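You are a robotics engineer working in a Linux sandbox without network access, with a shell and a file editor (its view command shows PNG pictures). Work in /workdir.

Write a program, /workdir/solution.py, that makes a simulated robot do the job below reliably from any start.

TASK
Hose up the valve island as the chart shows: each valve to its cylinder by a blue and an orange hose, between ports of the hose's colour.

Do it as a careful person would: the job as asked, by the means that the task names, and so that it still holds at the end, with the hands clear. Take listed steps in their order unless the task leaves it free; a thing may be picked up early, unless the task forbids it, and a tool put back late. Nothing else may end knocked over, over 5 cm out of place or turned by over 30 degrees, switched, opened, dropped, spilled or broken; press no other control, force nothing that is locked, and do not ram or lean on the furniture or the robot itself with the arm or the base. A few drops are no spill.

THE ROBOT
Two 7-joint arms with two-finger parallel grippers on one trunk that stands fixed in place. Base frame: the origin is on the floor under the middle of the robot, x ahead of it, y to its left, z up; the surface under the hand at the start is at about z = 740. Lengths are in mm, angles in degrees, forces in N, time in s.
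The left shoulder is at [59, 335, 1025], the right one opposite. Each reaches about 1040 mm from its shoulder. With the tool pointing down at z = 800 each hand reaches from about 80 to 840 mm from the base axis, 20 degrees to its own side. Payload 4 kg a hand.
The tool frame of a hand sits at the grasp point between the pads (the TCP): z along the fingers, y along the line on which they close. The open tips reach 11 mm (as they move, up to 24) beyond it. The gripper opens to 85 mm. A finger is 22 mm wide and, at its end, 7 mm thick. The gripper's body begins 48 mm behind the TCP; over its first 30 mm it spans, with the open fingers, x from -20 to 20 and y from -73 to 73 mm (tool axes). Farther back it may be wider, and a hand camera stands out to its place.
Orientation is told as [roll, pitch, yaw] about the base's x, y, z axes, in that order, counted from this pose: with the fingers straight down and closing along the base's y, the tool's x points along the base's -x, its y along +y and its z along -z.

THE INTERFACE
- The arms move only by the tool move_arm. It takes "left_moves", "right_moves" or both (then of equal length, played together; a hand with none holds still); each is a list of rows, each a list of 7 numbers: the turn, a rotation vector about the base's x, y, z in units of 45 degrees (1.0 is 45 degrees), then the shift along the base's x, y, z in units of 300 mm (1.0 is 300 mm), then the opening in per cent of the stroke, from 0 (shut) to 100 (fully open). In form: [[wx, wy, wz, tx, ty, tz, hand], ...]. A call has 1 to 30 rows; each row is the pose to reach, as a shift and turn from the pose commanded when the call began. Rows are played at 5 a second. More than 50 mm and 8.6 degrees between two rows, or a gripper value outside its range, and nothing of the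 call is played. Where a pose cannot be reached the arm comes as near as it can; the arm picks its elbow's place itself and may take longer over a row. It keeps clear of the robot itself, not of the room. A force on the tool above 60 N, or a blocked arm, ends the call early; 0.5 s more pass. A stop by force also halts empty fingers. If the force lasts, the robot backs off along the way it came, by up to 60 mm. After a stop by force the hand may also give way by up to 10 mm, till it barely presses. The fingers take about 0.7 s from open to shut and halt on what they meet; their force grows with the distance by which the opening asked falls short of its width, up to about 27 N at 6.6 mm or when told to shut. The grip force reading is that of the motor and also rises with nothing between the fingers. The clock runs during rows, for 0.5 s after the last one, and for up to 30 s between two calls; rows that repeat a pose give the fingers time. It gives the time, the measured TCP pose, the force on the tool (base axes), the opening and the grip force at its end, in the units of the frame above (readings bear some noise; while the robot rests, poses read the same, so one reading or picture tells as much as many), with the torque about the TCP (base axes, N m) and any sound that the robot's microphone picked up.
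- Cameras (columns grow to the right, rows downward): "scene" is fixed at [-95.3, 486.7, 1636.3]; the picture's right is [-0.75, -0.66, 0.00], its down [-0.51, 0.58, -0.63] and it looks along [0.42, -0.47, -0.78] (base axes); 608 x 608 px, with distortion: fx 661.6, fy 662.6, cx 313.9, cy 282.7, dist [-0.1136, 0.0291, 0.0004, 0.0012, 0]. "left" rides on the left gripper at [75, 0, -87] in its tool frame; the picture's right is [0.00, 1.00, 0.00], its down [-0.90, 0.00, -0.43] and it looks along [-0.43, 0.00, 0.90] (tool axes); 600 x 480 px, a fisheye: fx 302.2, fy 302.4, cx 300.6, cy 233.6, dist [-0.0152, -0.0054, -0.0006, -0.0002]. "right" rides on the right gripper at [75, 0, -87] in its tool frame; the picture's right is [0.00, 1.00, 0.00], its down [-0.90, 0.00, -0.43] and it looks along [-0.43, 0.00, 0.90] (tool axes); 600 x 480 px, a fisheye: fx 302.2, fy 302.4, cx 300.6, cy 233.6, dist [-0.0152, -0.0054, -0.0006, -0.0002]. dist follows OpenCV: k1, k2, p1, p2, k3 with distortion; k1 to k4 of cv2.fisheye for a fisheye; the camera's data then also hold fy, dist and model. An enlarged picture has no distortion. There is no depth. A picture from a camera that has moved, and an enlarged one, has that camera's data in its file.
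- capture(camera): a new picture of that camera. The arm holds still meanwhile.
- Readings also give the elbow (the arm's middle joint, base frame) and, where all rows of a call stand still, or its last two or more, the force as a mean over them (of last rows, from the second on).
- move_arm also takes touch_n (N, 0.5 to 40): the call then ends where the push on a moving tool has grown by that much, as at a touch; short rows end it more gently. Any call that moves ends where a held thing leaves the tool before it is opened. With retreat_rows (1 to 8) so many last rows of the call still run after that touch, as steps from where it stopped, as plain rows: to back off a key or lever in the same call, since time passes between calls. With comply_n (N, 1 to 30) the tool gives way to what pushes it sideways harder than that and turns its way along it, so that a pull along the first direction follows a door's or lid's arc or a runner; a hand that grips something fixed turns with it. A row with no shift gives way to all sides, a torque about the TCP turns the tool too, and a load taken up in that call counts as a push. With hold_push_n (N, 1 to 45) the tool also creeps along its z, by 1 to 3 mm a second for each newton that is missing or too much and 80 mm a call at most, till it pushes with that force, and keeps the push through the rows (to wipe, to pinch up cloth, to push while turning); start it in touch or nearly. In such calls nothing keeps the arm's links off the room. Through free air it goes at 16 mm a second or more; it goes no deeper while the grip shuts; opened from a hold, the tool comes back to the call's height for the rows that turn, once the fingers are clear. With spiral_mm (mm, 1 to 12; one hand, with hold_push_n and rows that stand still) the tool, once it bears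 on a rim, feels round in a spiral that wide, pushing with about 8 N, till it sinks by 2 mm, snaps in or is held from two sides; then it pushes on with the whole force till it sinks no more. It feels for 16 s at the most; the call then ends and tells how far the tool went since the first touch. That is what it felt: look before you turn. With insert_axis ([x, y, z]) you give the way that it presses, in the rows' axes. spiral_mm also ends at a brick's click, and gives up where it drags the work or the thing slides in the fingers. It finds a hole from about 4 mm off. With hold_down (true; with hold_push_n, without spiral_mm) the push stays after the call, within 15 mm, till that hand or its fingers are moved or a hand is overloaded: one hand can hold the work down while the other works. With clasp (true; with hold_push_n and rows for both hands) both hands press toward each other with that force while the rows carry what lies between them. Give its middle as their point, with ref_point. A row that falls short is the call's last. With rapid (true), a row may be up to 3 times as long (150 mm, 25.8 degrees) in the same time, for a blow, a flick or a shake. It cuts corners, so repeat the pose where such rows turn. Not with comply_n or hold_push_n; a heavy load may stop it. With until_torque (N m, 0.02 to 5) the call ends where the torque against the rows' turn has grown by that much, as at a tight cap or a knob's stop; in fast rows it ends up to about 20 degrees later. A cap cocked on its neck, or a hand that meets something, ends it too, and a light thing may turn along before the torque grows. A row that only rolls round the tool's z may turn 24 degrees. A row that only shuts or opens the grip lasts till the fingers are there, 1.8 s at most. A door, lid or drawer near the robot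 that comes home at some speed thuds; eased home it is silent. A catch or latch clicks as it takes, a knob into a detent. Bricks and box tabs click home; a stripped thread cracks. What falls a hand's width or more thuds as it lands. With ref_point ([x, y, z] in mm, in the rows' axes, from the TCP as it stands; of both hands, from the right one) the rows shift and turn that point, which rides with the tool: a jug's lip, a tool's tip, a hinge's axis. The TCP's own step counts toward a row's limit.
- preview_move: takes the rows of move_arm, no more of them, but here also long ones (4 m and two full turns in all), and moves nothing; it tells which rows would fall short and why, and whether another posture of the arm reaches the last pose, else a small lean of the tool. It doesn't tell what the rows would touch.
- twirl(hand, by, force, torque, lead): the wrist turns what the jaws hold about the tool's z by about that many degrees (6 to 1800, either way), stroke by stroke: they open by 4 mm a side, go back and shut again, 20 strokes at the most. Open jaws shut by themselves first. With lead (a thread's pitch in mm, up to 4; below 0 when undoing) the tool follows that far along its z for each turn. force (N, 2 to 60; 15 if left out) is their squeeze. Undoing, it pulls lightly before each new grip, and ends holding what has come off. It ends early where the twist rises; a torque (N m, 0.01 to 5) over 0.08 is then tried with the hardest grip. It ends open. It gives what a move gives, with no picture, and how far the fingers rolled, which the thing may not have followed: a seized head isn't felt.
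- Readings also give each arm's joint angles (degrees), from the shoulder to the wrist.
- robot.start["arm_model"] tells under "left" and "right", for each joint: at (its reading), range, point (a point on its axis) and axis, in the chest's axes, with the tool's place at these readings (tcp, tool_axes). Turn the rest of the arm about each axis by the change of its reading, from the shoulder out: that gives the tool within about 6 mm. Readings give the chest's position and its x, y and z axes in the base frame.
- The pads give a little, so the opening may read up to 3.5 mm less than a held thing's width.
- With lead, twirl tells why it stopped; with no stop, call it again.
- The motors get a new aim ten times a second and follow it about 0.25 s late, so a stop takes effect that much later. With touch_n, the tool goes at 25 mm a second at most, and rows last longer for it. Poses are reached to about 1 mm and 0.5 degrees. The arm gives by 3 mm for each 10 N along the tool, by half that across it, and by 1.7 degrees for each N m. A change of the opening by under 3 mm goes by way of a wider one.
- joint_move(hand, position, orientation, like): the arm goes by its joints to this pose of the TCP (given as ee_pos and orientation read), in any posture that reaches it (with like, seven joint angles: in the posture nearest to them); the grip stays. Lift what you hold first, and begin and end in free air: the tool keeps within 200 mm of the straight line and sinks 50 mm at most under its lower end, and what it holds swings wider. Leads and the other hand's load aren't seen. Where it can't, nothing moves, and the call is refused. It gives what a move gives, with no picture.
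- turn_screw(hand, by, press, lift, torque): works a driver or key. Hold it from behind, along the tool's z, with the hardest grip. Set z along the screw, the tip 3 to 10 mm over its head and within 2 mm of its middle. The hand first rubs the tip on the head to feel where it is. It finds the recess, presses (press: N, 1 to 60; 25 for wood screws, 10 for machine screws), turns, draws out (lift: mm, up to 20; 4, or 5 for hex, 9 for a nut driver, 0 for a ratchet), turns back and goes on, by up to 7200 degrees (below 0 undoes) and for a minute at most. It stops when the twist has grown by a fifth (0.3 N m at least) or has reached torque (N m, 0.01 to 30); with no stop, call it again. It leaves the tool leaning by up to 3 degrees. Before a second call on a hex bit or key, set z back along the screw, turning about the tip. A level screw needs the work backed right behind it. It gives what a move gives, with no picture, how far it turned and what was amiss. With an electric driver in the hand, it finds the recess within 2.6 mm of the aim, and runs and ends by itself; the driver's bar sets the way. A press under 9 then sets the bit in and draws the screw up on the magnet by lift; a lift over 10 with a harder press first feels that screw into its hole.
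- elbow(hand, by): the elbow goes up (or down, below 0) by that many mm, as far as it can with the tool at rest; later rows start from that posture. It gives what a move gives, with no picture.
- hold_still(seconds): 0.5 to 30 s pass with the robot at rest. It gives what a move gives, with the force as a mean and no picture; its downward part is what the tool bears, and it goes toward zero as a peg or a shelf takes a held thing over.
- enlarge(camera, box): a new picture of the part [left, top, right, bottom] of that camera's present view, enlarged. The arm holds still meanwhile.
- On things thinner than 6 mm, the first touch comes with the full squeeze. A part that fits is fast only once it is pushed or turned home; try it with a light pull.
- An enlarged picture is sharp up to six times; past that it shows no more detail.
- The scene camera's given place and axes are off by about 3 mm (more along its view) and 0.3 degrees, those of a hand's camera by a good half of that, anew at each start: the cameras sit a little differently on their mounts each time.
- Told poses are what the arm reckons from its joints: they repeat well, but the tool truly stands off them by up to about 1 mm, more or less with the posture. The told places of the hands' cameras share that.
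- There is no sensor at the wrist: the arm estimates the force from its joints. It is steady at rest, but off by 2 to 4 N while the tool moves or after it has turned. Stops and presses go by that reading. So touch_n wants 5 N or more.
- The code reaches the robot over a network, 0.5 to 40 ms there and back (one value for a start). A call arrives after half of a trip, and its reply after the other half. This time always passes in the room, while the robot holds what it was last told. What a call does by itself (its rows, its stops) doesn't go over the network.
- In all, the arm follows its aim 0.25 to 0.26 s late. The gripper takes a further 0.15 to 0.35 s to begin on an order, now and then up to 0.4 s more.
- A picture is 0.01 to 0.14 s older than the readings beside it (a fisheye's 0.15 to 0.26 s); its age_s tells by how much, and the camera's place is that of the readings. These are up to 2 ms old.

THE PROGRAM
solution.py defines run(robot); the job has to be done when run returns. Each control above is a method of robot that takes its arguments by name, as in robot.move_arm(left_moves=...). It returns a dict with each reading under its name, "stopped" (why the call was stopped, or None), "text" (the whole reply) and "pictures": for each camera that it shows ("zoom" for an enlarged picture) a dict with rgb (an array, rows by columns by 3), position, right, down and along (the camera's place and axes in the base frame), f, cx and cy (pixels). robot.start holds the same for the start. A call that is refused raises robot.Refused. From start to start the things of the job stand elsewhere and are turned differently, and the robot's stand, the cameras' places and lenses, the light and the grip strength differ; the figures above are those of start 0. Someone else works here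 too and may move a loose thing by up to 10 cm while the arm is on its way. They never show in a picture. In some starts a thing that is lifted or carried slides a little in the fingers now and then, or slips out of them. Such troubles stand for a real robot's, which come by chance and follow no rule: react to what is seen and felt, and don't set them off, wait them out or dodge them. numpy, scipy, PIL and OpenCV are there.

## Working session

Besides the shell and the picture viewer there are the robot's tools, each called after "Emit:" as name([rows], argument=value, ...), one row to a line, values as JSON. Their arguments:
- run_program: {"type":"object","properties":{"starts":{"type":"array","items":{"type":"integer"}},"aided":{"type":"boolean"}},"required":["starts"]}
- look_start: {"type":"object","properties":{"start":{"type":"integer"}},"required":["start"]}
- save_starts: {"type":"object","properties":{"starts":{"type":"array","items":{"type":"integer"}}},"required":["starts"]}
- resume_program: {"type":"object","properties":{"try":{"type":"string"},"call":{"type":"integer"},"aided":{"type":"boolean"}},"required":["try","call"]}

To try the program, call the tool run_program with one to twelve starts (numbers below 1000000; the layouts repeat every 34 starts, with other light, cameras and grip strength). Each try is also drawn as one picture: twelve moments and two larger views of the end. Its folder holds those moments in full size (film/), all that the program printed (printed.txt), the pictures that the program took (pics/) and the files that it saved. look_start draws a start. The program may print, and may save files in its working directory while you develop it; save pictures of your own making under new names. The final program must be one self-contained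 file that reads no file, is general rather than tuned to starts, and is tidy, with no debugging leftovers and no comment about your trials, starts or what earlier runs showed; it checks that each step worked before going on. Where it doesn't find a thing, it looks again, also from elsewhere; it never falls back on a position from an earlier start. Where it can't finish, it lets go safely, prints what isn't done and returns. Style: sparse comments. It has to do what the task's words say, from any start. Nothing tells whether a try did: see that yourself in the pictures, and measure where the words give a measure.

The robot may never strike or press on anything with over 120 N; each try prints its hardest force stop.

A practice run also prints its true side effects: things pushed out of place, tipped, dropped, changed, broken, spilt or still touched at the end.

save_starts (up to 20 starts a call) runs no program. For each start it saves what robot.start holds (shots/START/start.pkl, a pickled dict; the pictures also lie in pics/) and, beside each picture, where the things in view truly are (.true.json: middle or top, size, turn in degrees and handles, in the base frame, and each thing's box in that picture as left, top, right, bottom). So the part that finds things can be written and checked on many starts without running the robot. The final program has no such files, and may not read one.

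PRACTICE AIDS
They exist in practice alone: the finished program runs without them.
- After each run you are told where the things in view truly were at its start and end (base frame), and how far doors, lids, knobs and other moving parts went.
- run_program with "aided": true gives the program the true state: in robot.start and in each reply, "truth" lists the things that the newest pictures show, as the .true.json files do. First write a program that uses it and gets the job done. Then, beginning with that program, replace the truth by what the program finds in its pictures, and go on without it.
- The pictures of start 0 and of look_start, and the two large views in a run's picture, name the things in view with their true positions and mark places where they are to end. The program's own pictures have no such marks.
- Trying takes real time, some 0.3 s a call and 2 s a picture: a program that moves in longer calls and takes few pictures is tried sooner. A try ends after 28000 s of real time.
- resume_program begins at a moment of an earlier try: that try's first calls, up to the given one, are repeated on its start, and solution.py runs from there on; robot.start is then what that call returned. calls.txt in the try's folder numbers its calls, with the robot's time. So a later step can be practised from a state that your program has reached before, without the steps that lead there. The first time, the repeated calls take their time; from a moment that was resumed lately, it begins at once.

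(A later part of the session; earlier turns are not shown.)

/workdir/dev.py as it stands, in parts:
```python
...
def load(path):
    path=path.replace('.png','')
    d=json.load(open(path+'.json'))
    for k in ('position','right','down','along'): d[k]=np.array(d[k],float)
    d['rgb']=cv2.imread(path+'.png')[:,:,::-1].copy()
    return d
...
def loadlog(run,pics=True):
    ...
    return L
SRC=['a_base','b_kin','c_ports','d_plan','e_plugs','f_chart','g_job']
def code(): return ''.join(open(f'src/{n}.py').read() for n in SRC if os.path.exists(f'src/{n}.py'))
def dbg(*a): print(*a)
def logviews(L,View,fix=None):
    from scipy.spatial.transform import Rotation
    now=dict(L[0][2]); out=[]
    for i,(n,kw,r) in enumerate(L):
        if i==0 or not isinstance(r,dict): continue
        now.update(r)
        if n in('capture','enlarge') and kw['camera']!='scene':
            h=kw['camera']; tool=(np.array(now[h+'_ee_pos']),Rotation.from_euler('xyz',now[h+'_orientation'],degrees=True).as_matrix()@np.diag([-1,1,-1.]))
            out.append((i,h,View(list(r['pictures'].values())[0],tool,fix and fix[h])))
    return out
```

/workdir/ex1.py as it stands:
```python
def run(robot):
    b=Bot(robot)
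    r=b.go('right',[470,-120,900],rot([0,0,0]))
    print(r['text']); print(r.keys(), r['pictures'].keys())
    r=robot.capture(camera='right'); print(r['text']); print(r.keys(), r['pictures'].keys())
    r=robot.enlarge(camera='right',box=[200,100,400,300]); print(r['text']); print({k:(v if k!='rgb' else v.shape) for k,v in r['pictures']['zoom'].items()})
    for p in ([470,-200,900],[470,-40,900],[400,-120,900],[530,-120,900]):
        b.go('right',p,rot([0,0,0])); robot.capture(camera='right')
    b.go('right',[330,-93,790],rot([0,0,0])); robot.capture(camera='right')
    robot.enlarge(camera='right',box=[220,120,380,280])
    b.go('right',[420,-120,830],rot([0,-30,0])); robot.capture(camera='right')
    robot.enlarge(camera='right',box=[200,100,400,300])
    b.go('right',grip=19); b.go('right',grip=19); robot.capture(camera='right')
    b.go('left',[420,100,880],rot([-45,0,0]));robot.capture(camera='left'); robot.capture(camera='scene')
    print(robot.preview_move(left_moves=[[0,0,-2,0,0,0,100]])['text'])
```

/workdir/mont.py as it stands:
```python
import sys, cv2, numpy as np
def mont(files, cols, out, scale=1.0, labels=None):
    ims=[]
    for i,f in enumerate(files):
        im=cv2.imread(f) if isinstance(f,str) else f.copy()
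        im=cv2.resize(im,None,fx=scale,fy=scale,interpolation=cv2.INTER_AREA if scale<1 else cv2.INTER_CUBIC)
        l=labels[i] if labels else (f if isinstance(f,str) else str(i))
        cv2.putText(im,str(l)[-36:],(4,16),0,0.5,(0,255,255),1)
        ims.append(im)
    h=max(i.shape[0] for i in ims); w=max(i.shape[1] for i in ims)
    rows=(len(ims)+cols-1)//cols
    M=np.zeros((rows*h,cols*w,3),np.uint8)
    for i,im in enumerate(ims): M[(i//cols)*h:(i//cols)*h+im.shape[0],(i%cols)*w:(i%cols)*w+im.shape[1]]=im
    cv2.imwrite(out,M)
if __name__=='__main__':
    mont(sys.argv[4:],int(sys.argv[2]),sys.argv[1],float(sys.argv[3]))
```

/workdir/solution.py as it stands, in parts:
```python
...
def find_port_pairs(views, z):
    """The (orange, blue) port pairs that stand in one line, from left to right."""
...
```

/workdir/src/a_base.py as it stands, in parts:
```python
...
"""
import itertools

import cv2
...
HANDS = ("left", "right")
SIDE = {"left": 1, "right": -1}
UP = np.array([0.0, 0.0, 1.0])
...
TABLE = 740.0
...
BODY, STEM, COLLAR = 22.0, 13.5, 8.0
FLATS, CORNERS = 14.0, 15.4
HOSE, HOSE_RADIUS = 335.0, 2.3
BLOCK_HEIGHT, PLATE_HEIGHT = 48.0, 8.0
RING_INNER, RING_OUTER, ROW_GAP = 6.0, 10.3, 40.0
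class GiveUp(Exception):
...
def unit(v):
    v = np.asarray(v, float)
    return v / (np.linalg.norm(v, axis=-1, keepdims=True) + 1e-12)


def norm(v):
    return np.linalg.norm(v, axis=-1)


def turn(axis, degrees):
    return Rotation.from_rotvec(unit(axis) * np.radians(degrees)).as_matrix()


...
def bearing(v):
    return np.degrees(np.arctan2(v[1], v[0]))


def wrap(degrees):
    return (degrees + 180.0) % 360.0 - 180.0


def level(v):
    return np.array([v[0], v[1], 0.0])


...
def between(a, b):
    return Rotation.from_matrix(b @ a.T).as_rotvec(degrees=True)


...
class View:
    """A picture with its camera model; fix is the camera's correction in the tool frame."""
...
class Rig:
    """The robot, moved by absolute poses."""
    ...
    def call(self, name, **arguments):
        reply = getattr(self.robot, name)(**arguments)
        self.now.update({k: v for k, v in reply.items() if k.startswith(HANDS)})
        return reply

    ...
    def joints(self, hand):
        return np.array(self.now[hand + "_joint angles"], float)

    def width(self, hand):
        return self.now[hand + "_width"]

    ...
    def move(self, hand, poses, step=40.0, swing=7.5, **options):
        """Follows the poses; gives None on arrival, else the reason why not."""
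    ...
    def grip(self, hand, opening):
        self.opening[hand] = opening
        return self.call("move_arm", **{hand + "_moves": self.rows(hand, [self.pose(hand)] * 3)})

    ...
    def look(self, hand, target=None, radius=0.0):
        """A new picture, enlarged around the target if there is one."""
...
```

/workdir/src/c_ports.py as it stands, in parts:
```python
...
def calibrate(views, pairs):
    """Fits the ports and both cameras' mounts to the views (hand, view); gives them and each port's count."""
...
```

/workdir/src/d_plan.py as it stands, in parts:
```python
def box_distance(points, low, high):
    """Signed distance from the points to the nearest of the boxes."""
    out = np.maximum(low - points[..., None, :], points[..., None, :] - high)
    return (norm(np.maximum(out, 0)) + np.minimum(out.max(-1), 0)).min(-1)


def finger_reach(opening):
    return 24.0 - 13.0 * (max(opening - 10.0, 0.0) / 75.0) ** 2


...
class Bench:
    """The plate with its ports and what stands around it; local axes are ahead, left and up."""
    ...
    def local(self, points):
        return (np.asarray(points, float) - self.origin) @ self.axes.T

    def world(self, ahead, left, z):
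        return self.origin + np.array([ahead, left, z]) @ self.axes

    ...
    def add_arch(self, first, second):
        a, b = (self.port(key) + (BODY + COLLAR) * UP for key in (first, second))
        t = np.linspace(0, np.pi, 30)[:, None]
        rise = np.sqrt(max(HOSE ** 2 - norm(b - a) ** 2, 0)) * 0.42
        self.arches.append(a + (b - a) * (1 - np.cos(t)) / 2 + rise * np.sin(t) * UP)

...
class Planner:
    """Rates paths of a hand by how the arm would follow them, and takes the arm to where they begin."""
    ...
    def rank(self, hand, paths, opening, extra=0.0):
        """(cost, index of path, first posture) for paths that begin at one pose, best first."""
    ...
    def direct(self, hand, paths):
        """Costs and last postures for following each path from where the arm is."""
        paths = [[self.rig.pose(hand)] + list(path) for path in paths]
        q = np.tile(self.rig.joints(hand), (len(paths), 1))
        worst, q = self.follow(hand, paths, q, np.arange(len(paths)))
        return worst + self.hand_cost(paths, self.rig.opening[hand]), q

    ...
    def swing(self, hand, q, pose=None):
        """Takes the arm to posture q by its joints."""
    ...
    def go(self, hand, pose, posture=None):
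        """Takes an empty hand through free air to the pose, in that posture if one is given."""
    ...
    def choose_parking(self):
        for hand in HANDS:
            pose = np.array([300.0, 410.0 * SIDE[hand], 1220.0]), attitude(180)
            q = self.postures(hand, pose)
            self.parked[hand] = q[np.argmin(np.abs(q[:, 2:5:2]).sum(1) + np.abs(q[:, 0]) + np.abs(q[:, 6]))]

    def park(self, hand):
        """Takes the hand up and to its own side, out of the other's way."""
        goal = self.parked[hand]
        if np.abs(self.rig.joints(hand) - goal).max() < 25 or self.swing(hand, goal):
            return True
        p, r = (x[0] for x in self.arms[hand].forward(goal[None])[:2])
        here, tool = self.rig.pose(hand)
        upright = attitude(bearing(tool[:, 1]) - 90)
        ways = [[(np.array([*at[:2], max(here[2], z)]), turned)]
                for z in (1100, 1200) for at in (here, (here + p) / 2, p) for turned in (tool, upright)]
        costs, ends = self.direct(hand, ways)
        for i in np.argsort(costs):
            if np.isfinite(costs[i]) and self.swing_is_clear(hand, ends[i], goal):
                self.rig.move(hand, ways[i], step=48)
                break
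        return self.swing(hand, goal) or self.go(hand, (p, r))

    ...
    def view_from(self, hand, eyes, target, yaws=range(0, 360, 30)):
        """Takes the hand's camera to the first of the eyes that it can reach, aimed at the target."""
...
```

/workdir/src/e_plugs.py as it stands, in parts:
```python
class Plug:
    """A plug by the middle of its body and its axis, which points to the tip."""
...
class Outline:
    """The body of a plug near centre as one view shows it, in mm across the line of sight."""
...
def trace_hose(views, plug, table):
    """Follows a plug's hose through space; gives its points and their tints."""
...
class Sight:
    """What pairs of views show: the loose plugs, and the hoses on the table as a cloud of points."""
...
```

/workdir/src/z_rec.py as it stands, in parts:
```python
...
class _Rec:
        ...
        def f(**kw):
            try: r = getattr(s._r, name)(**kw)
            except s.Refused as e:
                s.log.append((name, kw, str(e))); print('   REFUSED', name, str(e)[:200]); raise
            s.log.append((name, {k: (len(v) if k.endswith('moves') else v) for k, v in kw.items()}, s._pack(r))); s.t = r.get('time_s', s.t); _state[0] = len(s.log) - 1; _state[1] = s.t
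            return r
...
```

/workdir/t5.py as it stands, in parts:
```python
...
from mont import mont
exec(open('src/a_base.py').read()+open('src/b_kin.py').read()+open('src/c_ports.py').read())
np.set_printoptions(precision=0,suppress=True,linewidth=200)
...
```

View /workdir/tmp/a.png

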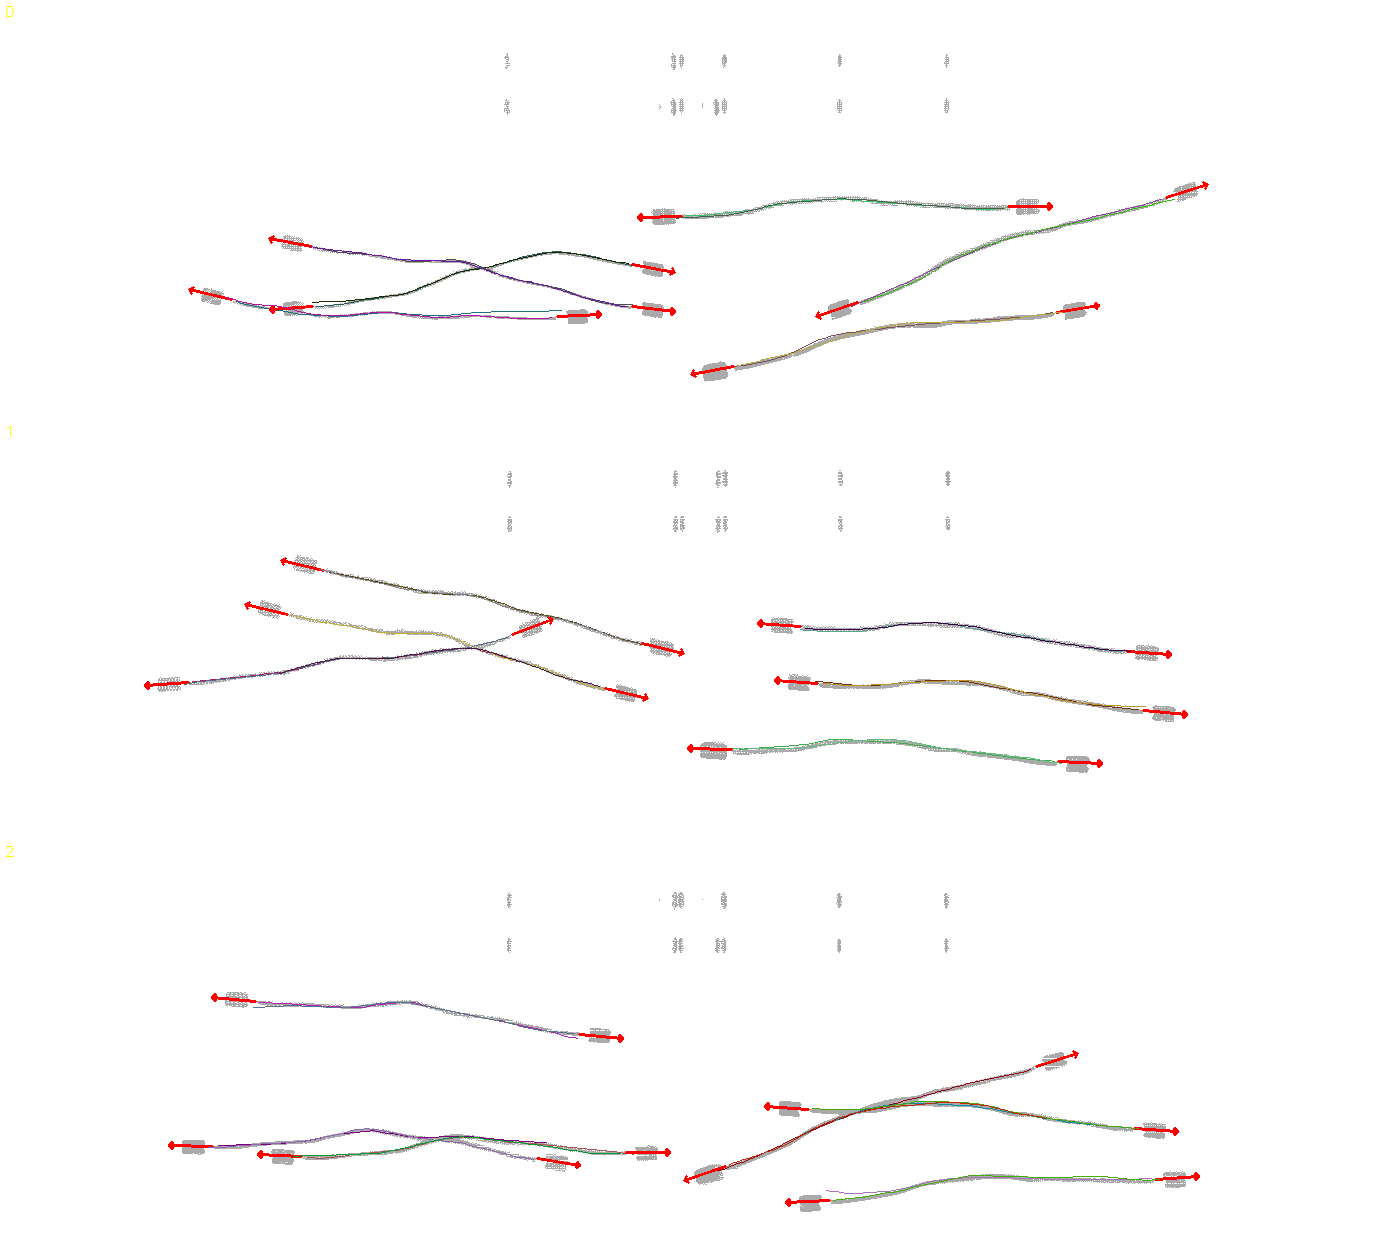

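```bash
cd /workdir && sed -i 's/HOSE, HOSE_RADIUS = 335.0, 2.3/HOSE, HOSE_RADIUS = 330.0, 2.3/' src/a_base.py && cat > src/f_chart.py <<'E'


def read_chart(job):
    b = job.bench
    c = b.cylinders
    return list(zip(b.valves, (c[1], c[2], c[0])))
E
cat > src/g_hold.py <<'E'


class Hold:
    """How the fingers hold a plug: its axis and its back, toward which the hand leans, set the tool's pose."""

    def __init__(self, slant=45.0, depth=6.0):
        self.cos, self.sin = np.cos(np.radians(slant)), np.sin(np.radians(slant))
        self.axis, self.back = np.array([self.sin, 0.0, self.cos]), np.array([self.cos, 0.0, -self.sin])
        corner = np.array([-11.0, 0.0, finger_reach(CORNERS)])
        self.centre = corner - (BODY / 2 - 1.2 - 22 * self.sin) * self.axis + depth * self.back

    def pose(self, centre, axis, back=UP):
        back = unit(back - (back @ axis) * axis)
        r = np.column_stack([axis, np.cross(axis, back), back])
        r = r @ np.array([self.axis, np.cross(self.axis, self.back), self.back])
        return centre - r @ self.centre, r

    def taken(self, plug, pose):
        """This hold as it came about, when the fingers shut on the plug at that pose."""
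        hold = copy.copy(self)
        hold.centre = pose[1].T @ (plug.centre - pose[0]) * [1, 0, 1]
        return hold

    def insertion(self, port, back):
        """The poses before the port, over it, in it, out of the plug's way and clear of the hoses."""
        seat = port + BODY / 2 * UP
        poses = [self.pose(seat + d, -UP, back) for d in
                 (52 * UP + 35 * back, (STEM + 20) * UP, (STEM + 3) * UP, 0 * UP, 42 * back + 20 * UP)]
        return poses


def raised(pose, height):
    return pose[0] + height * UP, pose[1]


def finger_room(pose, obstacles, opening):
    """The least gap between the obstacles and the fingers as they come down and shut."""
    near = obstacles[norm(obstacles[:, :3] - pose[0]) < 90]
    if not len(near):
        return 20.0
    p = (near[:, :3] - pose[0]) @ pose[1]
    p[:, 1] = np.abs(p[:, 1])
    tip = finger_reach(CORNERS)
    low = np.array([[-11, CORNERS / 2 + 0.5, tip - 22], [-11, CORNERS / 2 + 0.5, -40]])
    high = np.array([[11, opening / 2 + 7, tip], [11, opening / 2 + 14, tip - 22]])
    return min((box_distance(p, low, high) - near[:, 3]).min(), 20.0)


def towed(tail, leads, length):
    """The path of a hose's free end while the other end follows each row of leads."""
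    path = [np.broadcast_to(tail, leads[:, 0].shape)]
    for k in range(leads.shape[1]):
        chord = leads[:, k] - path[-1]
        path.append(path[-1] + unit(chord) * np.maximum(norm(chord) - length[k], 0)[:, None])
    return np.stack(path, 1)


def plan_drags(bench, plug, tail, port, partner, obstacles):
    """Ways to tow a hose so that its free plug comes to lie clear: (cost, waypoints with headings, its place)."""
    start, goal, end = (bench.local(level(p)) for p in (plug.centre, port, tail))
    draw = np.random.default_rng(1).uniform(size=(1500, 4))
    span = min(start[1], goal[1] - 180), max(start[1], goal[1] + 180)
    stops = np.zeros((len(draw), 4, 3))
    stops[:, 0], stops[:, 3] = start, goal
    stops[:, 1:3, 0] = -85 - 200 * draw[:, :2]
    stops[:, 1:3, 1] = span[0] + (span[1] - span[0]) * draw[:, 2:]
    t = np.arange(1, 13)[:, None] / 12
    leads = np.concatenate([a[:, None] + (b - a)[:, None] * t for a, b in itertools.pairwise(stops.swapaxes(0, 1))], 1)
    path = towed(end, leads, np.concatenate([np.full(24, TOW_LOW), np.linspace(TOW_LOW, TOW_HIGH, 12)]))
    chords, rest = leads - path[:, 1:], path[:, -1]
    across = bench.local(bench.pairs[:, 0])[:, 1]
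    plate = np.array([[-53, across.min() - 50, -9]]), np.array([[300, across.max() + 52, 9]])
    rub = np.maximum(min(25, box_distance(end, *plate)) - box_distance(path, *plate).min(1), 0)
    slack = np.maximum(TOW_LOW - 25 - norm(chords[:, :24]).min(1), 0) + 2 * (TOW_HIGH - norm(chords[:, -1]))
    kink = np.maximum(-(unit(np.diff(stops, axis=1))[:, :2] * unit(chords[:, [0, 12]])).sum(-1) + 0.3, 0).sum(1)
    cost = rub / 2 + slack / 12 + 10 * kink + norm(np.diff(stops, axis=1)).sum(1) / 150
    cost += (np.maximum(np.abs(rest[:, 0] + 160) - 35, 0) / 15) ** 2
    cost += np.maximum(norm(rest - bench.local(level(partner))) - 330, 0) / 40
    if len(obstacles):
        room = cKDTree(bench.local(obstacles[:, :3])[:, :2]).query(rest[:, :2])[0]
        cost += np.maximum(55 - room, 0) / 7
    ways = []
    for i in np.argsort(cost)[:300]:
        if len(ways) < 3 and all(norm(stops[i] - stops[j]).max() > 70 for j in ways):
            ways.append(i)
    return [(cost[i], [(bench.world(*stops[i, k]), unit(chords[i, 12 * k - 1]) @ bench.axes) for k in (1, 2)],
             bench.world(*rest[i])) for i in ways]
E
cat > src/h_job.py <<'E'


class Task:
    """One way to take a plug to a port."""

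    def __init__(self, cost, hand, plug, port, back, drag, rest, posture):
        self.cost, self.hand, self.plug, self.port = cost, hand, plug, port
        self.back, self.drag, self.rest, self.posture = back, drag, rest, posture


class Job:
    def __init__(self, robot):
        self.rig = Rig(robot)
        self.plan = Planner(self.rig)
        self.bench = None

    def use(self, hand):
        if not self.plan.park(HANDS[hand == "left"]):
            raise GiveUp("the idle arm cannot be taken out of the way")

    def set_up(self):
        rig, plan = self.rig, self.plan
        views = [View(rig.robot.start["pictures"][h]) for h in HANDS]
        pairs = find_port_pairs(views, TABLE + BLOCK_HEIGHT)
        plan.choose_parking()
        for hand, spot in itertools.product(((600, -100), (500, 0), (650, -250)), HANDS[::-1]):
            hand, spot = spot, hand
            if len(pairs) == 6:
                break
            self.use(hand)
            target = np.array([*spot, TABLE])
            if plan.view_from(hand, [target + [-150 - 50 * k, 0, 480] for k in range(3)], target):
                views.append(rig.look(hand))
                pairs = max(find_port_pairs(views[-1:], TABLE + BLOCK_HEIGHT),
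                            find_port_pairs(views, TABLE + BLOCK_HEIGHT), key=lambda p: len(p) == 6)
        if len(pairs) != 6:
            raise GiveUp("the ports were not found")
        bench = plan.bench = Bench(pairs)
        middle, views = bench.local(pairs[:, 0])[:, 1].mean(), []
        for hand in HANDS:
            self.use(hand)
            s = SIDE[hand]
            for aim, (ahead, left, z), yaw in ((90, (-30, 100, 230), 180), (60, (-110, 140, 200), 90),
                                               (0, (-60, 150, 210), 240), (40, (-130, 20, 210), 30)):
                eyes = [bench.world(ahead - 40 * k, middle + (left + 50 * k) * s, bench.top + z + 15 * k) for k in range(4)]
                if plan.view_from(hand, eyes, bench.world(20, middle + aim * s, bench.top), yaw * s + np.array([0, 30, -30])):
                    views.append((hand, rig.look(hand)))
        pairs, rig.fix, counts = calibrate(views, pairs)
        self.bench = plan.bench = Bench(pairs)
        dbg("bench", self.bench.origin, self.bench.table, counts)

    def look_at(self, sight, spot, radius=195.0):
        """Adds two views of the spot to the sight."""
        bench, spot = self.bench, level(spot) + self.bench.table * UP
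        busy = [h for h in HANDS if not self.plan.is_parked(h)]
        near = "left" if spot[1] > 0 else "right"
        for hand in dict.fromkeys((busy if abs(spot[1]) < 150 else []) + [near, HANDS[near == "left"]]):
            self.use(hand)
            views = []
            for shift in (-60, 60):
                eye = spot + shift * bench.ahead + 400 * UP
                eye[0] = max(eye[0], 330 + shift)
                toward = unit(np.array([330, 250 * SIDE[hand], eye[2]]) - eye)
                if self.plan.view_from(hand, [eye + 60 * k * toward for k in range(4)], spot):
                    views.append(self.rig.look(hand, spot, radius))
            if len(views) == 2:
                return sight.add(views, spot, radius - 5)
        return sight

    def carry_path(self, hold, plug, task):
        """From the lifted plug to where the open hand has left it in its port."""
        bench, port = self.bench, self.bench.port(task.port)
        path = [hold.pose(level(at) + (bench.table + 45) * UP, axis) for at, axis in task.drag]
        at, axis = task.drag[-1]
        ins = hold.insertion(port, task.back)
        w = between(path[-1][1], ins[0][1])
        half = Rotation.from_rotvec(w * 0.6, degrees=True).as_matrix() @ path[-1][1]
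        middle = level(0.45 * at + 0.55 * (port + 35 * task.back)) + (bench.top + 70) * UP
        return path + [(middle - half @ hold.centre, half)] + ins

    def options(self, plug, drags):
        """Tasks for taking the plug to a port by one of the drags (cost, port, waypoints, rest), best first."""
        hold, bench = Hold(), self.bench
        grasp = hold.pose(plug.centre, plug.axis)
        tasks, paths = [], []
        for (cost, port, drag, rest), lean in itertools.product(drags, (-75, -50, -25, 0, 25, 50, 75)):
            back = turn(UP, lean) @ -bench.ahead
            twist = abs(wrap(bearing(back) - bearing(drag[-1][1])))
            tasks.append(Task(cost + (twist / 70) ** 2 + (lean / 60) ** 2, None, plug, port, back, drag, rest, None))
            paths.append([raised(grasp, 200), raised(grasp, 90), grasp, raised(grasp, 35)] + self.carry_path(hold, plug, tasks[-1]))
        out = []
        for hand in HANDS:
            extra = np.array([t.cost for t in tasks]) + self.plan.is_parked(hand) * 0.5
            for cost, i, posture in self.plan.rank(hand, paths, 26.0, extra)[:3]:
                t = tasks[i]
                out.append(Task(cost, hand, plug, t.port, t.back, t.drag, t.rest, posture))
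        return sorted(out, key=lambda t: t.cost)

    def look_closely(self, hand, plug, hold):
        """From over the plug, two views across it; gives the sight and the plug as it lies now."""
        rig = self.rig
        p, r = raised(hold.pose(plug.centre, plug.axis), 90)
        views = []
        for shift in (-28, 28):
            if rig.move(hand, [(p + shift * r[:, 1], r)]):
                return None, None
            views.append(rig.look(hand, plug.centre, 65))
        sight = Sight(self.bench).add(views, plug.centre, 62)
        same = [q for q in sight.plugs if q.colour == plug.colour and norm(q.centre - plug.centre) < 15 and q.axis @ plug.axis > 0.9]
        return sight, same[0] if same else None

    def in_hand(self, hand, hold, colour):
        p, r = self.rig.pose(hand)
        centre, axis = p + r @ hold.centre, r @ hold.axis
        view = self.rig.look(hand, centre + 5 * axis, 34)
        outline = Outline(view, colour, centre)
        dbg("in hand", outline.found and r.T @ (outline.middle - centre), self.rig.width(hand))
        return outline.found

    def pick(self, task):
        rig, hand, hold = self.rig, task.hand, Hold()
        self.use(hand)
        rig.opening[hand] = 85.0
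        if not self.plan.go(hand, raised(hold.pose(task.plug.centre, task.plug.axis), 200), task.posture):
            return dbg("cannot go")
        sight, plug = self.look_closely(hand, task.plug, hold)
        if plug is None:
            return dbg("not there")
        grasp = hold.pose(plug.centre, plug.axis)
        obstacles = sight.obstacles(plug)
        rooms = {o: finger_room(grasp, obstacles, o) for o in (32, 27, 22)}
        dbg("close", plug.centre, plug.flat, plug.raw[2:], plug.centre - task.plug.centre, rooms)
        rig.opening[hand] = next((o for o in rooms if rooms[o] > 1), 22)
        stop = rig.move(hand, [raised(grasp, 14)]) or rig.move(hand, [grasp], step=4, touch_n=8)
        if stop:
            dbg("descent", stop, rig.pose(hand)[0] - grasp[0])
        hold = hold.taken(plug, rig.pose(hand))
        rig.grip(hand, 0.0)
        dbg("width", rig.width(hand))
        stop = rig.move(hand, [raised(rig.pose(hand), 35)], step=15)
        if stop or not 12.5 < rig.width(hand) < 17.5 or not self.in_hand(hand, hold, plug.colour):
            dbg("bad grip", stop)
            rig.move(hand, [raised(grasp, 3)])
            rig.grip(hand, 32)
            rig.move(hand, [raised(grasp, 200)])
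            return None
        return hold

    def insert(self, task, hold):
        rig, hand, bench = self.rig, task.hand, self.bench
        path = self.carry_path(hold, task.plug, task)
        over, seated, away = path[-3:]
        stop = rig.move(hand, path[:-4], step=25, swing=6) or rig.move(hand, path[-4:-2], step=15)
        dbg("carried", stop, rig.width(hand), rig.now[hand + "_wrist_force"], rig.joints(hand))
        done = False
        if not stop and self.in_hand(hand, hold, task.plug.colour):
            for spiral in (5, 8):
                rows = rig.rows(hand, [rig.pose(hand)] * 5)
                reply = rig.call("move_arm", **{hand + "_moves": rows}, hold_push_n=20, spiral_mm=spiral, insert_axis=[0, 0, -1])
                off = rig.pose(hand)[0] - seated[0]
                dbg("pressed", off, "snap" in reply["text"], rig.width(hand), reply["stopped"][-90:], rig.now[hand + "_wrist_force"])
                done = "snap" in reply["text"]
                if done:
                    self.in_hand(hand, hold, task.plug.colour)
                    for dz in (2, 2, 1):
                        rig.move(hand, [raised(rig.pose(hand), dz)])
                        dbg("pull", rig.pose(hand)[0] - seated[0], rig.now[hand + "_wrist_force"])
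                        if rig.now[hand + "_wrist_force"][2] < -6:
                            break
                    break
                rig.move(hand, [over])
                self.in_hand(hand, hold, task.plug.colour)
        rig.grip(hand, 27.0)
        if done:
            bench.filled.add(task.port)
        if not stop:
            dbg("away", rig.move(hand, [away], step=15))
        self.withdraw(hand)
        return done

    def withdraw(self, hand):
        """Takes the open hand up and toward the robot, away from the hoses."""
        rig, bench = self.rig, self.bench
        p, r = rig.pose(hand)
        upright = Rotation.align_vectors([-UP], [r[:, 2]])[0].as_matrix() @ r
        ahead, left, _ = bench.local(p)
        ways = [[(bench.world(min(ahead, v), left - r[:, 2] @ bench.left * 40, p[2] + 60), r), (bench.world(min(ahead, v), left, bench.table + 270), turned)]
                for v in (-90, -60, -30, 100) for turned in (upright, r)]
        costs, _ = self.plan.direct(hand, ways)
        stop = rig.move(hand, ways[int(np.argmin(costs + 0.3 * np.arange(len(ways))))])
        if stop or not np.isfinite(costs.min()):
            dbg("withdraw", stop, costs)

    def first_end(self, colour, links):
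        bench, side = self.bench, 1 if colour == "blue" else -1
        sight = Sight(bench)
        for left in (400, 110):
            self.look_at(sight, bench.world(-115, left * side - 20, 0))
        tasks = []
        for plug in sight.plugs:
            if plug.colour != colour or plug.axis @ bench.left * side > 0:
                continue
            hose, tint = trace_hose(sight.views, plug, bench.table)
            obstacles = sight.obstacles(plug, hose)
            room = finger_room(Hold().pose(plug.centre, plug.axis), sight.obstacles(plug), 24)
            tail = hose[-1] + 19 * unit(hose[-1] - hose[-4])
            drags = [(cost + max(4 - room, 0) * 3, (a, colour), stops, rest) for link in links for a, b in (link, link[::-1])
                     for cost, stops, rest in plan_drags(bench, plug, tail, bench.port((a, colour)), bench.port((b, colour)), obstacles)]
            drags.sort(key=lambda d: d[0])
            tasks += self.options(plug, drags[:5])[:1]
            dbg("  cand", bench.local(plug.centre), room, tint.mean(), drags[0][0], tasks and tasks[-1].cost)
        if not tasks:
            raise GiveUp("no plug")
        task = min(tasks, key=lambda t: t.cost)
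        dbg("LEAD", task.hand, task.port, bench.local(task.plug.centre), [bench.local(at)[:2] for at, _ in task.drag], "rest", bench.local(task.rest), "back", bearing(task.back), task.cost)
        hold = self.pick(task)
        return task if hold and self.insert(task, hold) else None

    def second_end(self, first, port, rest):
        bench = self.bench
        sight = self.look_at(Sight(bench), rest + 0.2 * level(bench.port(first) - rest))
        top = bench.port(first) + (BODY + COLLAR) * UP
        found = []
        for plug in sight.plugs:
            if plug.colour == first[1] and norm(plug.tail - top) < HOSE:
                hose, tint = trace_hose(sight.views, plug, bench.table)
                dbg("  cand", bench.local(plug.centre), plug.axis, plug.flat, norm(level(plug.centre - top)), norm(hose[-1] - top), tint.mean(), hose[:, 2].max())
                found.append((norm(hose[-1] - top), plug))
        if not found:
            raise GiveUp("no trailing plug")
        plug = min(found, key=lambda f: f[0])[1]
        inward = level(top - plug.centre)
        at = plug.centre + unit(inward) * max(norm(inward) - 245, 0)
        tasks = self.options(plug, [(0.0, port, [(at, unit(level(plug.axis)))], None)])
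        if not tasks:
            raise GiveUp("unreachable")
        task = tasks[0]
        dbg("TRAIL", task.hand, task.port, "back", bearing(task.back), task.cost)
        hold = self.pick(task)
        return bool(hold and self.insert(task, hold))

    def work(self):
        self.set_up()
        chart = read_chart(self)
        for colour in ("blue", "orange"):
            links = list(chart)
            while links:
                task = next(filter(None, (self.first_end(colour, links) for _ in range(3))), None)
                if task is None:
                    raise GiveUp("first end")
                link = next(link for link in links if task.port[0] in link)
                port = sum(link) - task.port[0], colour
                if not any(self.second_end(task.port, port, task.rest) for _ in range(3)):
                    raise GiveUp("second end")
                self.bench.add_arch(task.port, port)
                links.remove(link)


def run(robot):
    job = Job(robot)
    try:
        job.work()
    except GiveUp as reason:
        print("Not done:", reason)
    for hand in HANDS:
        job.plan.park(hand)
E
python3 - <<'E'
s=open('src/a_base.py').read()
s=s.replace("import itertools\n","import copy\nimport itertools\n").replace("BLOCK_HEIGHT, PLATE","TOW_LOW, TOW_HIGH = 355.0, 283.0\nBLOCK_HEIGHT, PLATE").replace("BLOCK_HEIGHT, PLATE_HEIGHT = 48.0","BLOCK_HEIGHT, PLATE_HEIGHT = 48.3")
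open('src/a_base.py','w').write(s)
s=open('src/d_plan.py').read()
s=s.replace('''    def park(self, hand):''','''    def is_parked(self, hand):
        return np.abs(self.rig.joints(hand) - self.parked[hand]).max() < 25

    def park(self, hand):''').replace("if np.abs(self.rig.joints(hand) - goal).max() < 25 or self.swing(hand, goal):","if self.is_parked(hand) or self.swing(hand, goal):")
open('src/d_plan.py','w').write(s)
s=open('dev.py').read()
s=s.replace("'f_chart','g_job']","'f_chart','g_hold','h_job']")
open('dev.py','w').write(s)
E
cat > build.sh <<'E'
cat src/[a-y]_*.py src/z_rec.py > solution.py && python3 -m py_compile solution.py && wc -l solution.py
E
sh build.sh; python3 --version
cat > t10.py <<'E'
# offline planning test
from dev import *; import time,sys
exec(code()); np.set_printoptions(precision=0,suppress=True,linewidth=200)
class R: pass
for s in (11,20,12):
    P,fix=pickle.load(open(f'tmp/cal{s}.pkl','rb')); b=Bench(P)
    L=loadlog(f'007_start{s}'); V=[v for i,h,v in logviews(L,View,fix) if not v.fisheye]
    r=R(); r.start=pickle.load(open(f'shots/{s}/start.pkl','rb')); job=Job(r); job.bench=job.plan.bench=bench=b; job.plan.choose_parking()
    for h in HANDS: job.rig.now[h+'_joint angles']=job.plan.parked[h]
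    S=Sight(b)
    for k,u in enumerate((420,140,-420,-140)): S.add(V[2*k:2*k+2],b.world(-110,u,0),190)
    links=read_chart(job); print(s,b.origin)
    for plug in S.plugs:
        colour=plug.colour; side=1 if colour=='blue' else -1
        if plug.axis@b.left*side>0: continue
        t0=time.time()
        hose,tint=trace_hose(S.views,plug,b.table); obstacles=S.obstacles(plug,hose)
        room=finger_room(Hold().pose(plug.centre,plug.axis),S.obstacles(plug),24)
        tail=hose[-1]+19*unit(hose[-1]-hose[-4])
        drags=[(cost,(a,colour),stops,rest) for link in links for a,c in (link,link[::-1]) for cost,stops,rest in plan_drags(b,plug,tail,b.port((a,colour)),b.port((c,colour)),obstacles)]
        drags.sort(key=lambda d:d[0]); t1=time.time()
        T=job.options(plug,drags[:5]); t2=time.time()
        print(colour,b.local(plug.centre),round(room,1),round(drags[0][0],1),'t',round(t1-t0,1),round(t2-t1,1))
        if T:
            t=T[0]; print('   ',t.hand,t.port,round(t.cost,1),[b.local(at)[:2] for at,_ in t.drag],b.local(t.rest),round(bearing(t.back)),t.posture)
            link=next(l for l in links if t.port[0] in l); port=(sum(link)-t.port[0],colour)
            ax=unit(level(t.rest-b.port(t.port))); p2=Plug(colour,t.rest+747.5*UP,ax)
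            T=job.options(p2,[(0,port,[(p2.centre-35*ax,ax)],None)])
            print('      2nd',[(t.hand,round(t.cost,1),round(bearing(t.back))) for t in T[:4]])
E
python3 t10.py
```

```text
1288 solution.py
Python 3.13.15
11 [ 670. -201.    0.]Traceback (most recent call last):
  File "/workdir/t10.py", line 17, in <module>
    hose,tint=trace_hose(S.views,plug,b.table); obstacles=S.obstacles(plug,hose)
                                                          ~~~~~~~~~~~^^^^^^^^^^^
  File "<string>", line 894, in obstacles
  File "<string>", line 61, in level
ValueError: setting an array element with a sequence. The requested array has an inhomogeneous shape after 1 dimensions. The detected shape was (3,) + inhomogeneous part.
```

```bash
cd /workdir && python3 - <<'E'
s=open('src/a_base.py').read()
s=s.replace("    return np.array([v[0], v[1], 0.0])","    return np.asarray(v, float) * [1, 1, 0]")
open('src/a_base.py','w').write(s)
E
python3 t10.py
```

```text
11 [ 670. -201.    0.]
blue [-148.   49.  747.] 10.3 4.2 t 0.7 2.5
    right (5, 'blue') 7.2 [array([-257., -136.]), array([-231., -282.])] [-153.  -28.    0.] -155 [  57.   62.   55.   51.   -6.  105. -115.]
      2nd [('right', np.float64(1.3), 155), ('right', np.float64(1.4), 155), ('right', np.float64(1.5), 180)]
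blue [-189.   49.  747.] 9.8 4.4 t 0.9 2.4
    right (5, 'blue') 6.6 [array([-256., -269.]), array([-220., -322.])] [-153.  -28.    0.] -155 [  56.   51.   31.   63.   11.   99. -128.]
      2nd [('right', np.float64(1.3), 155), ('right', np.float64(1.4), 155), ('right', np.float64(1.5), 180)]
blue [-196.  123.  747.] 1.4 4.4 t 0.9 3.3
    right (5, 'blue') 6.8 [array([-277., -124.]), array([-230., -266.])] [-155.  -30.    0.] -130 [  61.   53.   26.   57.   15.  101. -127.]
      2nd [('right', np.float64(1.3), 155), ('right', np.float64(1.4), 155), ('right', np.float64(1.5), 180)]
orange [-97.  38. 747.] 9.8 3.1 t 0.8 2.0
    right (0, 'orange') 4.8 [array([-217.,  196.]), array([-224.,  242.])] [-121.  -70.    0.] 155 [-30.  44. -40.  85. -21.  60. 100.]
      2nd [('right', np.float64(2.4), -130), ('right', np.float64(2.8), -155), ('right', np.float64(3.1), -130), ('left', np.float64(3.1), 180)]
orange [-188. -140.  747.] 6.0 3.3 t 1.0 1.7
    right (2, 'orange') 5.1 [array([-246.,   75.]), array([-229.,  100.])] [-145. -243.    0.] 155 [-49.  50. -47.  78.  -5.  86. 117.]
      2nd [('right', np.float64(1.5), -155), ('right', np.float64(1.6), -155), ('right', np.float64(1.7), -155)]
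orange [-250.  -15.  747.] -1.2 2.5 t 0.9 1.7
    right (0, 'orange') 4.5 [array([-244.,  100.]), array([-217.,  140.])] [-152.  -53.    0.] 130 [-56.  44. -65. 105.  -6.  59. 101.]
      2nd [('left', np.float64(2.6), 180), ('left', np.float64(3.0), 180), ('left', np.float64(3.5), 155), ('right', np.float64(4.0), 180)]
20 [470. -49.   0.]
blue [-88. 170. 748.] -1.0 5.3 t 0.8 0.8
blue [-108.   39.  748.] 9.9 4.5 t 0.9 1.9
    left (5, 'blue') 6.9 [array([-244.,  -62.]), array([-243., -276.])] [-118.   -0.    0.] -180 [-30.  50. -80. 113.  15.  34.  57.]
      2nd []
blue [-153.   76.  748.] 10.0 3.5 t 0.9 1.8
    left (3, 'blue') 5.4 [array([-160.,  -23.]), array([-181., -182.])] [-152.  170.    0.] -155 [-39.  50. -87. 122.  17.  32.  55.]
      2nd [('right', np.float64(1.7), 155), ('right', np.float64(1.9), -180), ('right', np.float64(2.3), 155), ('left', np.float64(4.5), 130)]
orange [-209.  -12.  748.] -2.3 2.8 t 0.7 0.4
orange [-85. -82. 748.] 10.4 6.4 t 0.7 1.5
    right (2, 'orange') 8.5 [array([-135.,   -8.]), array([-105.,   50.])] [-103. -264.    0.] 130 [-60.  52. -90. 124.  20.  34.  52.]
      2nd [('right', np.float64(2.2), -130), ('right', np.float64(2.3), -130), ('right', np.float64(2.6), -130), ('left', np.float64(3.0), 155)]
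orange [-142.  -99.  748.] 10.6 3.3 t 0.7 0.8
    right (1, 'orange') 13.7 [array([-189.,   92.]), array([-194.,  110.])] [-154. -200.    0.] 155 [-71.  45. -92. 133.   5.  30.  67.]
      2nd [('left', np.float64(1.5), -155), ('left', np.float64(1.8), -180), ('left', np.float64(2.7), 155), ('right', np.float64(2.9), -105)]
12 [570. -99.   0.]
blue [-202.  144.  747.] -2.1 2.4 t 0.9 1.9
    left (3, 'blue') 4.5 [array([-197.,   69.]), array([-163.,    1.])] [-121.  195.    0.] -155 [-39.  41. -73. 118.  -8.  33.  81.]
      2nd [('right', np.float64(1.3), 155), ('right', np.float64(1.9), -180), ('right', np.float64(2.3), 155)]
blue [-76. 101. 747.] 10.5 4.1 t 1.0 0.3
blue [-193.   55.  747.] 9.7 1.9 t 0.8 2.0
    left (3, 'blue') 4.1 [array([-217.,   24.]), array([-219.,   -8.])] [-127.  190.    0.] -155 [-20.  35. -64. 118. -20.  19.  75.]
      2nd [('right', np.float64(1.3), 155), ('right', np.float64(1.8), -180), ('right', np.float64(2.3), 155)]
orange [-241. -110.  747.] 0.2 3.6 t 0.6 1.6
    right (2, 'orange') 5.8 [array([-215.,   22.]), array([-159.,  146.])] [-203. -197.    0.] 130 [-71.  31. -67. 125. -21.  52. 113.]
      2nd [('right', np.float64(1.9), -130), ('right', np.float64(2.0), -155), ('left', np.float64(2.4), -180), ('left', np.float64(2.6), 155)]
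orange [-213.   -7.  747.] -2.2 4.7 t 0.6 1.2
    right (1, 'orange') 6.7 [array([-262.,  109.]), array([-199.,  181.])] [-190. -172.    0.] 130 [-39.  34. -56. 114. -22.  52. 110.]
      2nd [('left', np.float64(1.6), -180), ('right', np.float64(1.9), -130), ('right', np.float64(2.0), -130), ('left', np.float64(2.8), -180)]
orange [-148.  -90.  747.] 5.6 2.6 t 0.6 1.2
    right (0, 'orange') 4.7 [array([-152.,   92.]), array([-149.,  151.])] [-122.  -71.    0.] 155 [-61.  41. -70. 116. -10.  43.  92.]
      2nd [('left', np.float64(1.4), -155), ('left', np.float64(2.0), -155), ('left', np.float64(2.4), -180), ('right', np.float64(3.0), -130)]
```

```bash
cd /workdir && sh build.sh
```

```text
1288 solution.py
```

Emit:
run_program(starts=[12])

```text
start 12: the program crashed; ended at 108 s after 41 calls; force stops 0; side effects: vi blue hose a is still touched; picture: runs/008_start12/film.png
truly, at the start (base frame, mm): blue air hose middle [387.0, 224.0, 744.0]; blue hose plug middle [368.0, 41.0, 747.0], turned -8.0 degrees; blue hose plug middle [383.0, 408.0, 747.0], turned -1.0 degrees; blue air hose middle [382.0, 136.0, 743.0]; blue hose plug middle [378.0, -48.0, 747.0], turned 1.0 degrees; blue hose plug middle [374.0, 320.0, 747.0], turned -2.0 degrees; blue air hose middle [517.0, 182.0, 743.0]; blue hose plug middle [493.0, -1.0, 747.0], turned -6.0 degrees; blue hose plug middle [529.0, 366.0, 747.0], turned -6.0 degrees; orange air hose middle [346.0, -393.0, 743.0]; orange hose plug middle [328.0, -209.0, 747.0], turned 4.0 degrees; orange hose plug middle [352.0, -577.0, 747.0], turned 4.0 degrees; orange air hose middle [417.0, -373.0, 744.0]; orange hose plug middle [422.0, -189.0, 747.0], turned -4.0 degrees; orange hose plug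 middle [401.0, -557.0, 747.0], turned -3.0 degrees; orange air hose middle [418.0, -281.0, 743.0]
truly, at the end (base frame, mm): blue air hose middle [446.0, 155.0, 748.0]; blue hose plug middle [372.0, 10.0, 747.0], turned -56.0 degrees; blue hose plug middle [408.0, 323.0, 747.0], turned 22.0 degrees; blue air hose middle [553.0, -21.0, 805.0]; blue hose plug middle [610.0, -139.0, 809.0], turned -36.0 degrees; blue hose plug middle [449.0, 107.0, 748.0], turned 46.0 degrees; blue air hose middle [517.0, 182.0, 743.0]; blue hose plug middle [493.0, -1.0, 747.0], turned -6.0 degrees; blue hose plug middle [529.0, 366.0, 747.0], turned -6.0 degrees; orange air hose middle [346.0, -393.0, 743.0]; orange hose plug middle [328.0, -209.0, 747.0], turned 4.0 degrees; orange hose plug middle [352.0, -577.0, 747.0], turned 4.0 degrees; orange air hose middle [417.0, -373.0, 744.0]; orange hose plug middle [422.0, -189.0, 747.0], turned -4.0 degrees; orange hose plug middle [401.0, -557.0, 747.0], turned -3.0 degrees; orange air hose middle [418.0, -281.0, 743.0]
[18 43s] calibration 0.06 [0.4 0.2 0.2] [4 6 8 8 8 8 8 8 6 7 4 4]
[18 43s] bench [569.5 -99.3   0. ] 740.43 [4 6 8 8 8 8 8 8 6 7 4 4]
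[27 62s]   cand [-193.1   53.9  747.4] 10.07 1.0 1.89 3.45
[27 62s]   cand [-77.6 100.6 747.4] 10.4 1.0 4.13 3.45
[27 62s]   cand [-202.4  143.3  747.4] -2.23 1.0 21.13 22.64
[27 62s] LEAD left (3, 'blue') [-193.1   53.9  747.4] [array([-216.6,   24.4]), array([-219.2,   -8.2])] rest [-127.7  190.     0. ] back -154.87 3.45
[32 76s] close [377.  -44.3 749.7] False [749.7  91.3  -0.2  18.1] [0.7 1.6 2.3] {32: np.float64(11.09574533796099), 27: np.float64(11.09574533796099), 22: np.float64(11.09574533796099)}
[35 82s] width 15.6
[37 83s] in hand [ 0.3 -0.   0.2] 15.6
[39 91s] carried None 15.6 [-4.0, -1.0, -0.9] [55.7 66.  -9.8 52.9 58.9 70.3 69.6]
[40 91s] in hand [1.  0.3 0.7] 15.6
Traceback (most recent call last):
  File "solution.py", line 1286, in run
    try: _run(r)
         ~~~~^^^
  File "solution.py", line 1256, in run
    job.work()
    ~~~~~~~~^^
  File "solution.py", line 1242, in work
    task = next(filter(None, (self.first_end(colour, links) for _ in range(3))), None)
  File "solution.py", line 1242, in <genexpr>
    task = next(filter(None, (self.first_end(colour, links) for _ in range(3))), None)
                              ~~~~~~~~~~~~~~^^^^^^^^^^^^^^^
  File "solution.py", line 1211, in first_end
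    return task if hold and self.insert(task, hold) else None
                            ~~~~~~~~~~~^^^^^^^^^^^^
  File "solution.py", line 1155, in insert
    dbg("pressed", off, "snap" in reply["text"], rig.width(hand), reply["stopped"][-90:], rig.now[hand + "_wrist_force"])
                                                                  ~~~~~~~~~~~~~~~~^^^^^^
TypeError: 'NoneType' object is not subscriptable
```

```bash
cd /workdir; cat > lg.py <<'E'
import sys
from dev import *
L=loadlog(sys.argv[1],False); a,b=int(sys.argv[2]),int(sys.argv[3])
for i,(n,kw,r) in list(enumerate(L))[a:b+1]:
    if isinstance(r,str): print(i,n,kw,r); continue
    h='left' if ('left_moves' in kw or kw.get('hand')=='left' or kw.get('camera')=='left') else 'right'
    if n in('capture','enlarge'): print(i,n,kw,os.path.basename(list(r['pictures'].values())[0]['file'])); continue
    kw={k:v for k,v in kw.items() if k not in('position','orientation','like')}
    print(i,n,kw,r.get('time_s'),r[h+'_ee_pos'],r[h+'_orientation'],'F',r[h+'_wrist_force'],'w',r[h+'_width'],r[h+'_joint angles'] if len(sys.argv)>4 else '',repr(r['text'][:400]))
E
python3 lg.py 008_start12 28 41; ls runs/008_start12/pics | tail -5;  python3 mont.py tmp/a.png 4 0.7 $(ls runs/008_start12/pics/*.png | tail -4)
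```

```text
28 joint_move {'hand': 'left'} 73.6 [376.2, -30.6, 966.3] [-0.3, 44.9, 90.9] F [-0.1, 0.6, 0.9] w 85.1  ''
29 move_arm {'left_moves': 5} 75.1 [404.1, -31.1, 855.3] [0.5, 45.0, 91.1] F [-0.2, 1.0, 1.2] w 85.1  "left joints allow a turn about the tool's z of: [180.0, -320.0]"
30 enlarge {'camera': 'left', 'box': [250, 219, 419, 388]} 038_zoom.png
31 move_arm {'left_moves': 4} 76.4 [347.8, -30.9, 856.5] [-0.1, 45.0, 90.7] F [0.9, 0.0, 2.0] w 85.1  "left joints allow a turn about the tool's z of: [190.0, -330.0]"
32 enlarge {'camera': 'left', 'box': [176, 218, 344, 386]} 040_zoom.png
33 move_arm {'left_moves': 4} 78.7 [376.3, -29.7, 782.3] [0.1, 45.2, 91.6] F [2.2, 0.0, 2.1] w 32.0  "left joints allow a turn about the tool's z of: [180.0, -340.0]"
34 move_arm {'left_moves': 6, 'touch_n': 8} 80.4 [377.5, -29.5, 768.9] [0.1, 45.3, 91.1] F [-2.3, 1.6, 0.5] w 32.0  "left joints allow a turn about the tool's z of: [180.0, -350.0]"
35 move_arm {'left_moves': 3} 81.9 [377.5, -29.4, 769.1] [0.1, 45.3, 91.1] F [-2.0, 2.0, 1.4] w 15.6  "left joints allow a turn about the tool's z of: [180.0, -350.0]"
36 move_arm {'left_moves': 5} 83.4 [377.3, -28.8, 803.3] [0.1, 45.3, 91.1] F [-1.9, 1.4, -1.2] w 15.6  "left joints allow a turn about the tool's z of: [190.0, -340.0]"
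37 enlarge {'camera': 'left', 'box': [224, 199, 370, 345]} 046_zoom.png
38 move_arm {'left_moves': 24} 88.8 [560.0, -161.4, 866.4] [-0.5, -45.0, 25.2] F [-4.8, 0.2, -1.2] w 15.6  "left joints allow a turn about the tool's z of: [110.0, -290.0]"
39 move_arm {'left_moves': 7} 90.7 [592.4, -144.3, 831.3] [0.2, -45.1, 24.9] F [-4.0, -1.0, -0.9] w 15.6  "left joints allow a turn about the tool's z of: [110.0, -290.0]"
40 enlarge {'camera': 'left', 'box': [224, 199, 370, 345]} 050_zoom.png
41 move_arm {'left_moves': 5, 'hold_push_n': 20, 'spiral_mm': 5, 'insert_axis': [0, 0, -1]} 108.0 [588.0, -149.0, 824.1] [-0.4, -45.7, 25.0] F [-3.5, -0.5, 7.5] w 13.6  "left joints allow a turn about the tool's z of: [110.0, -290.0]\nthe left tool went since the first touch: [-4.5, -4.2, -3.4]"
040_zoom.png
046_zoom.json
046_zoom.png
050_zoom.json
050_zoom.png
```

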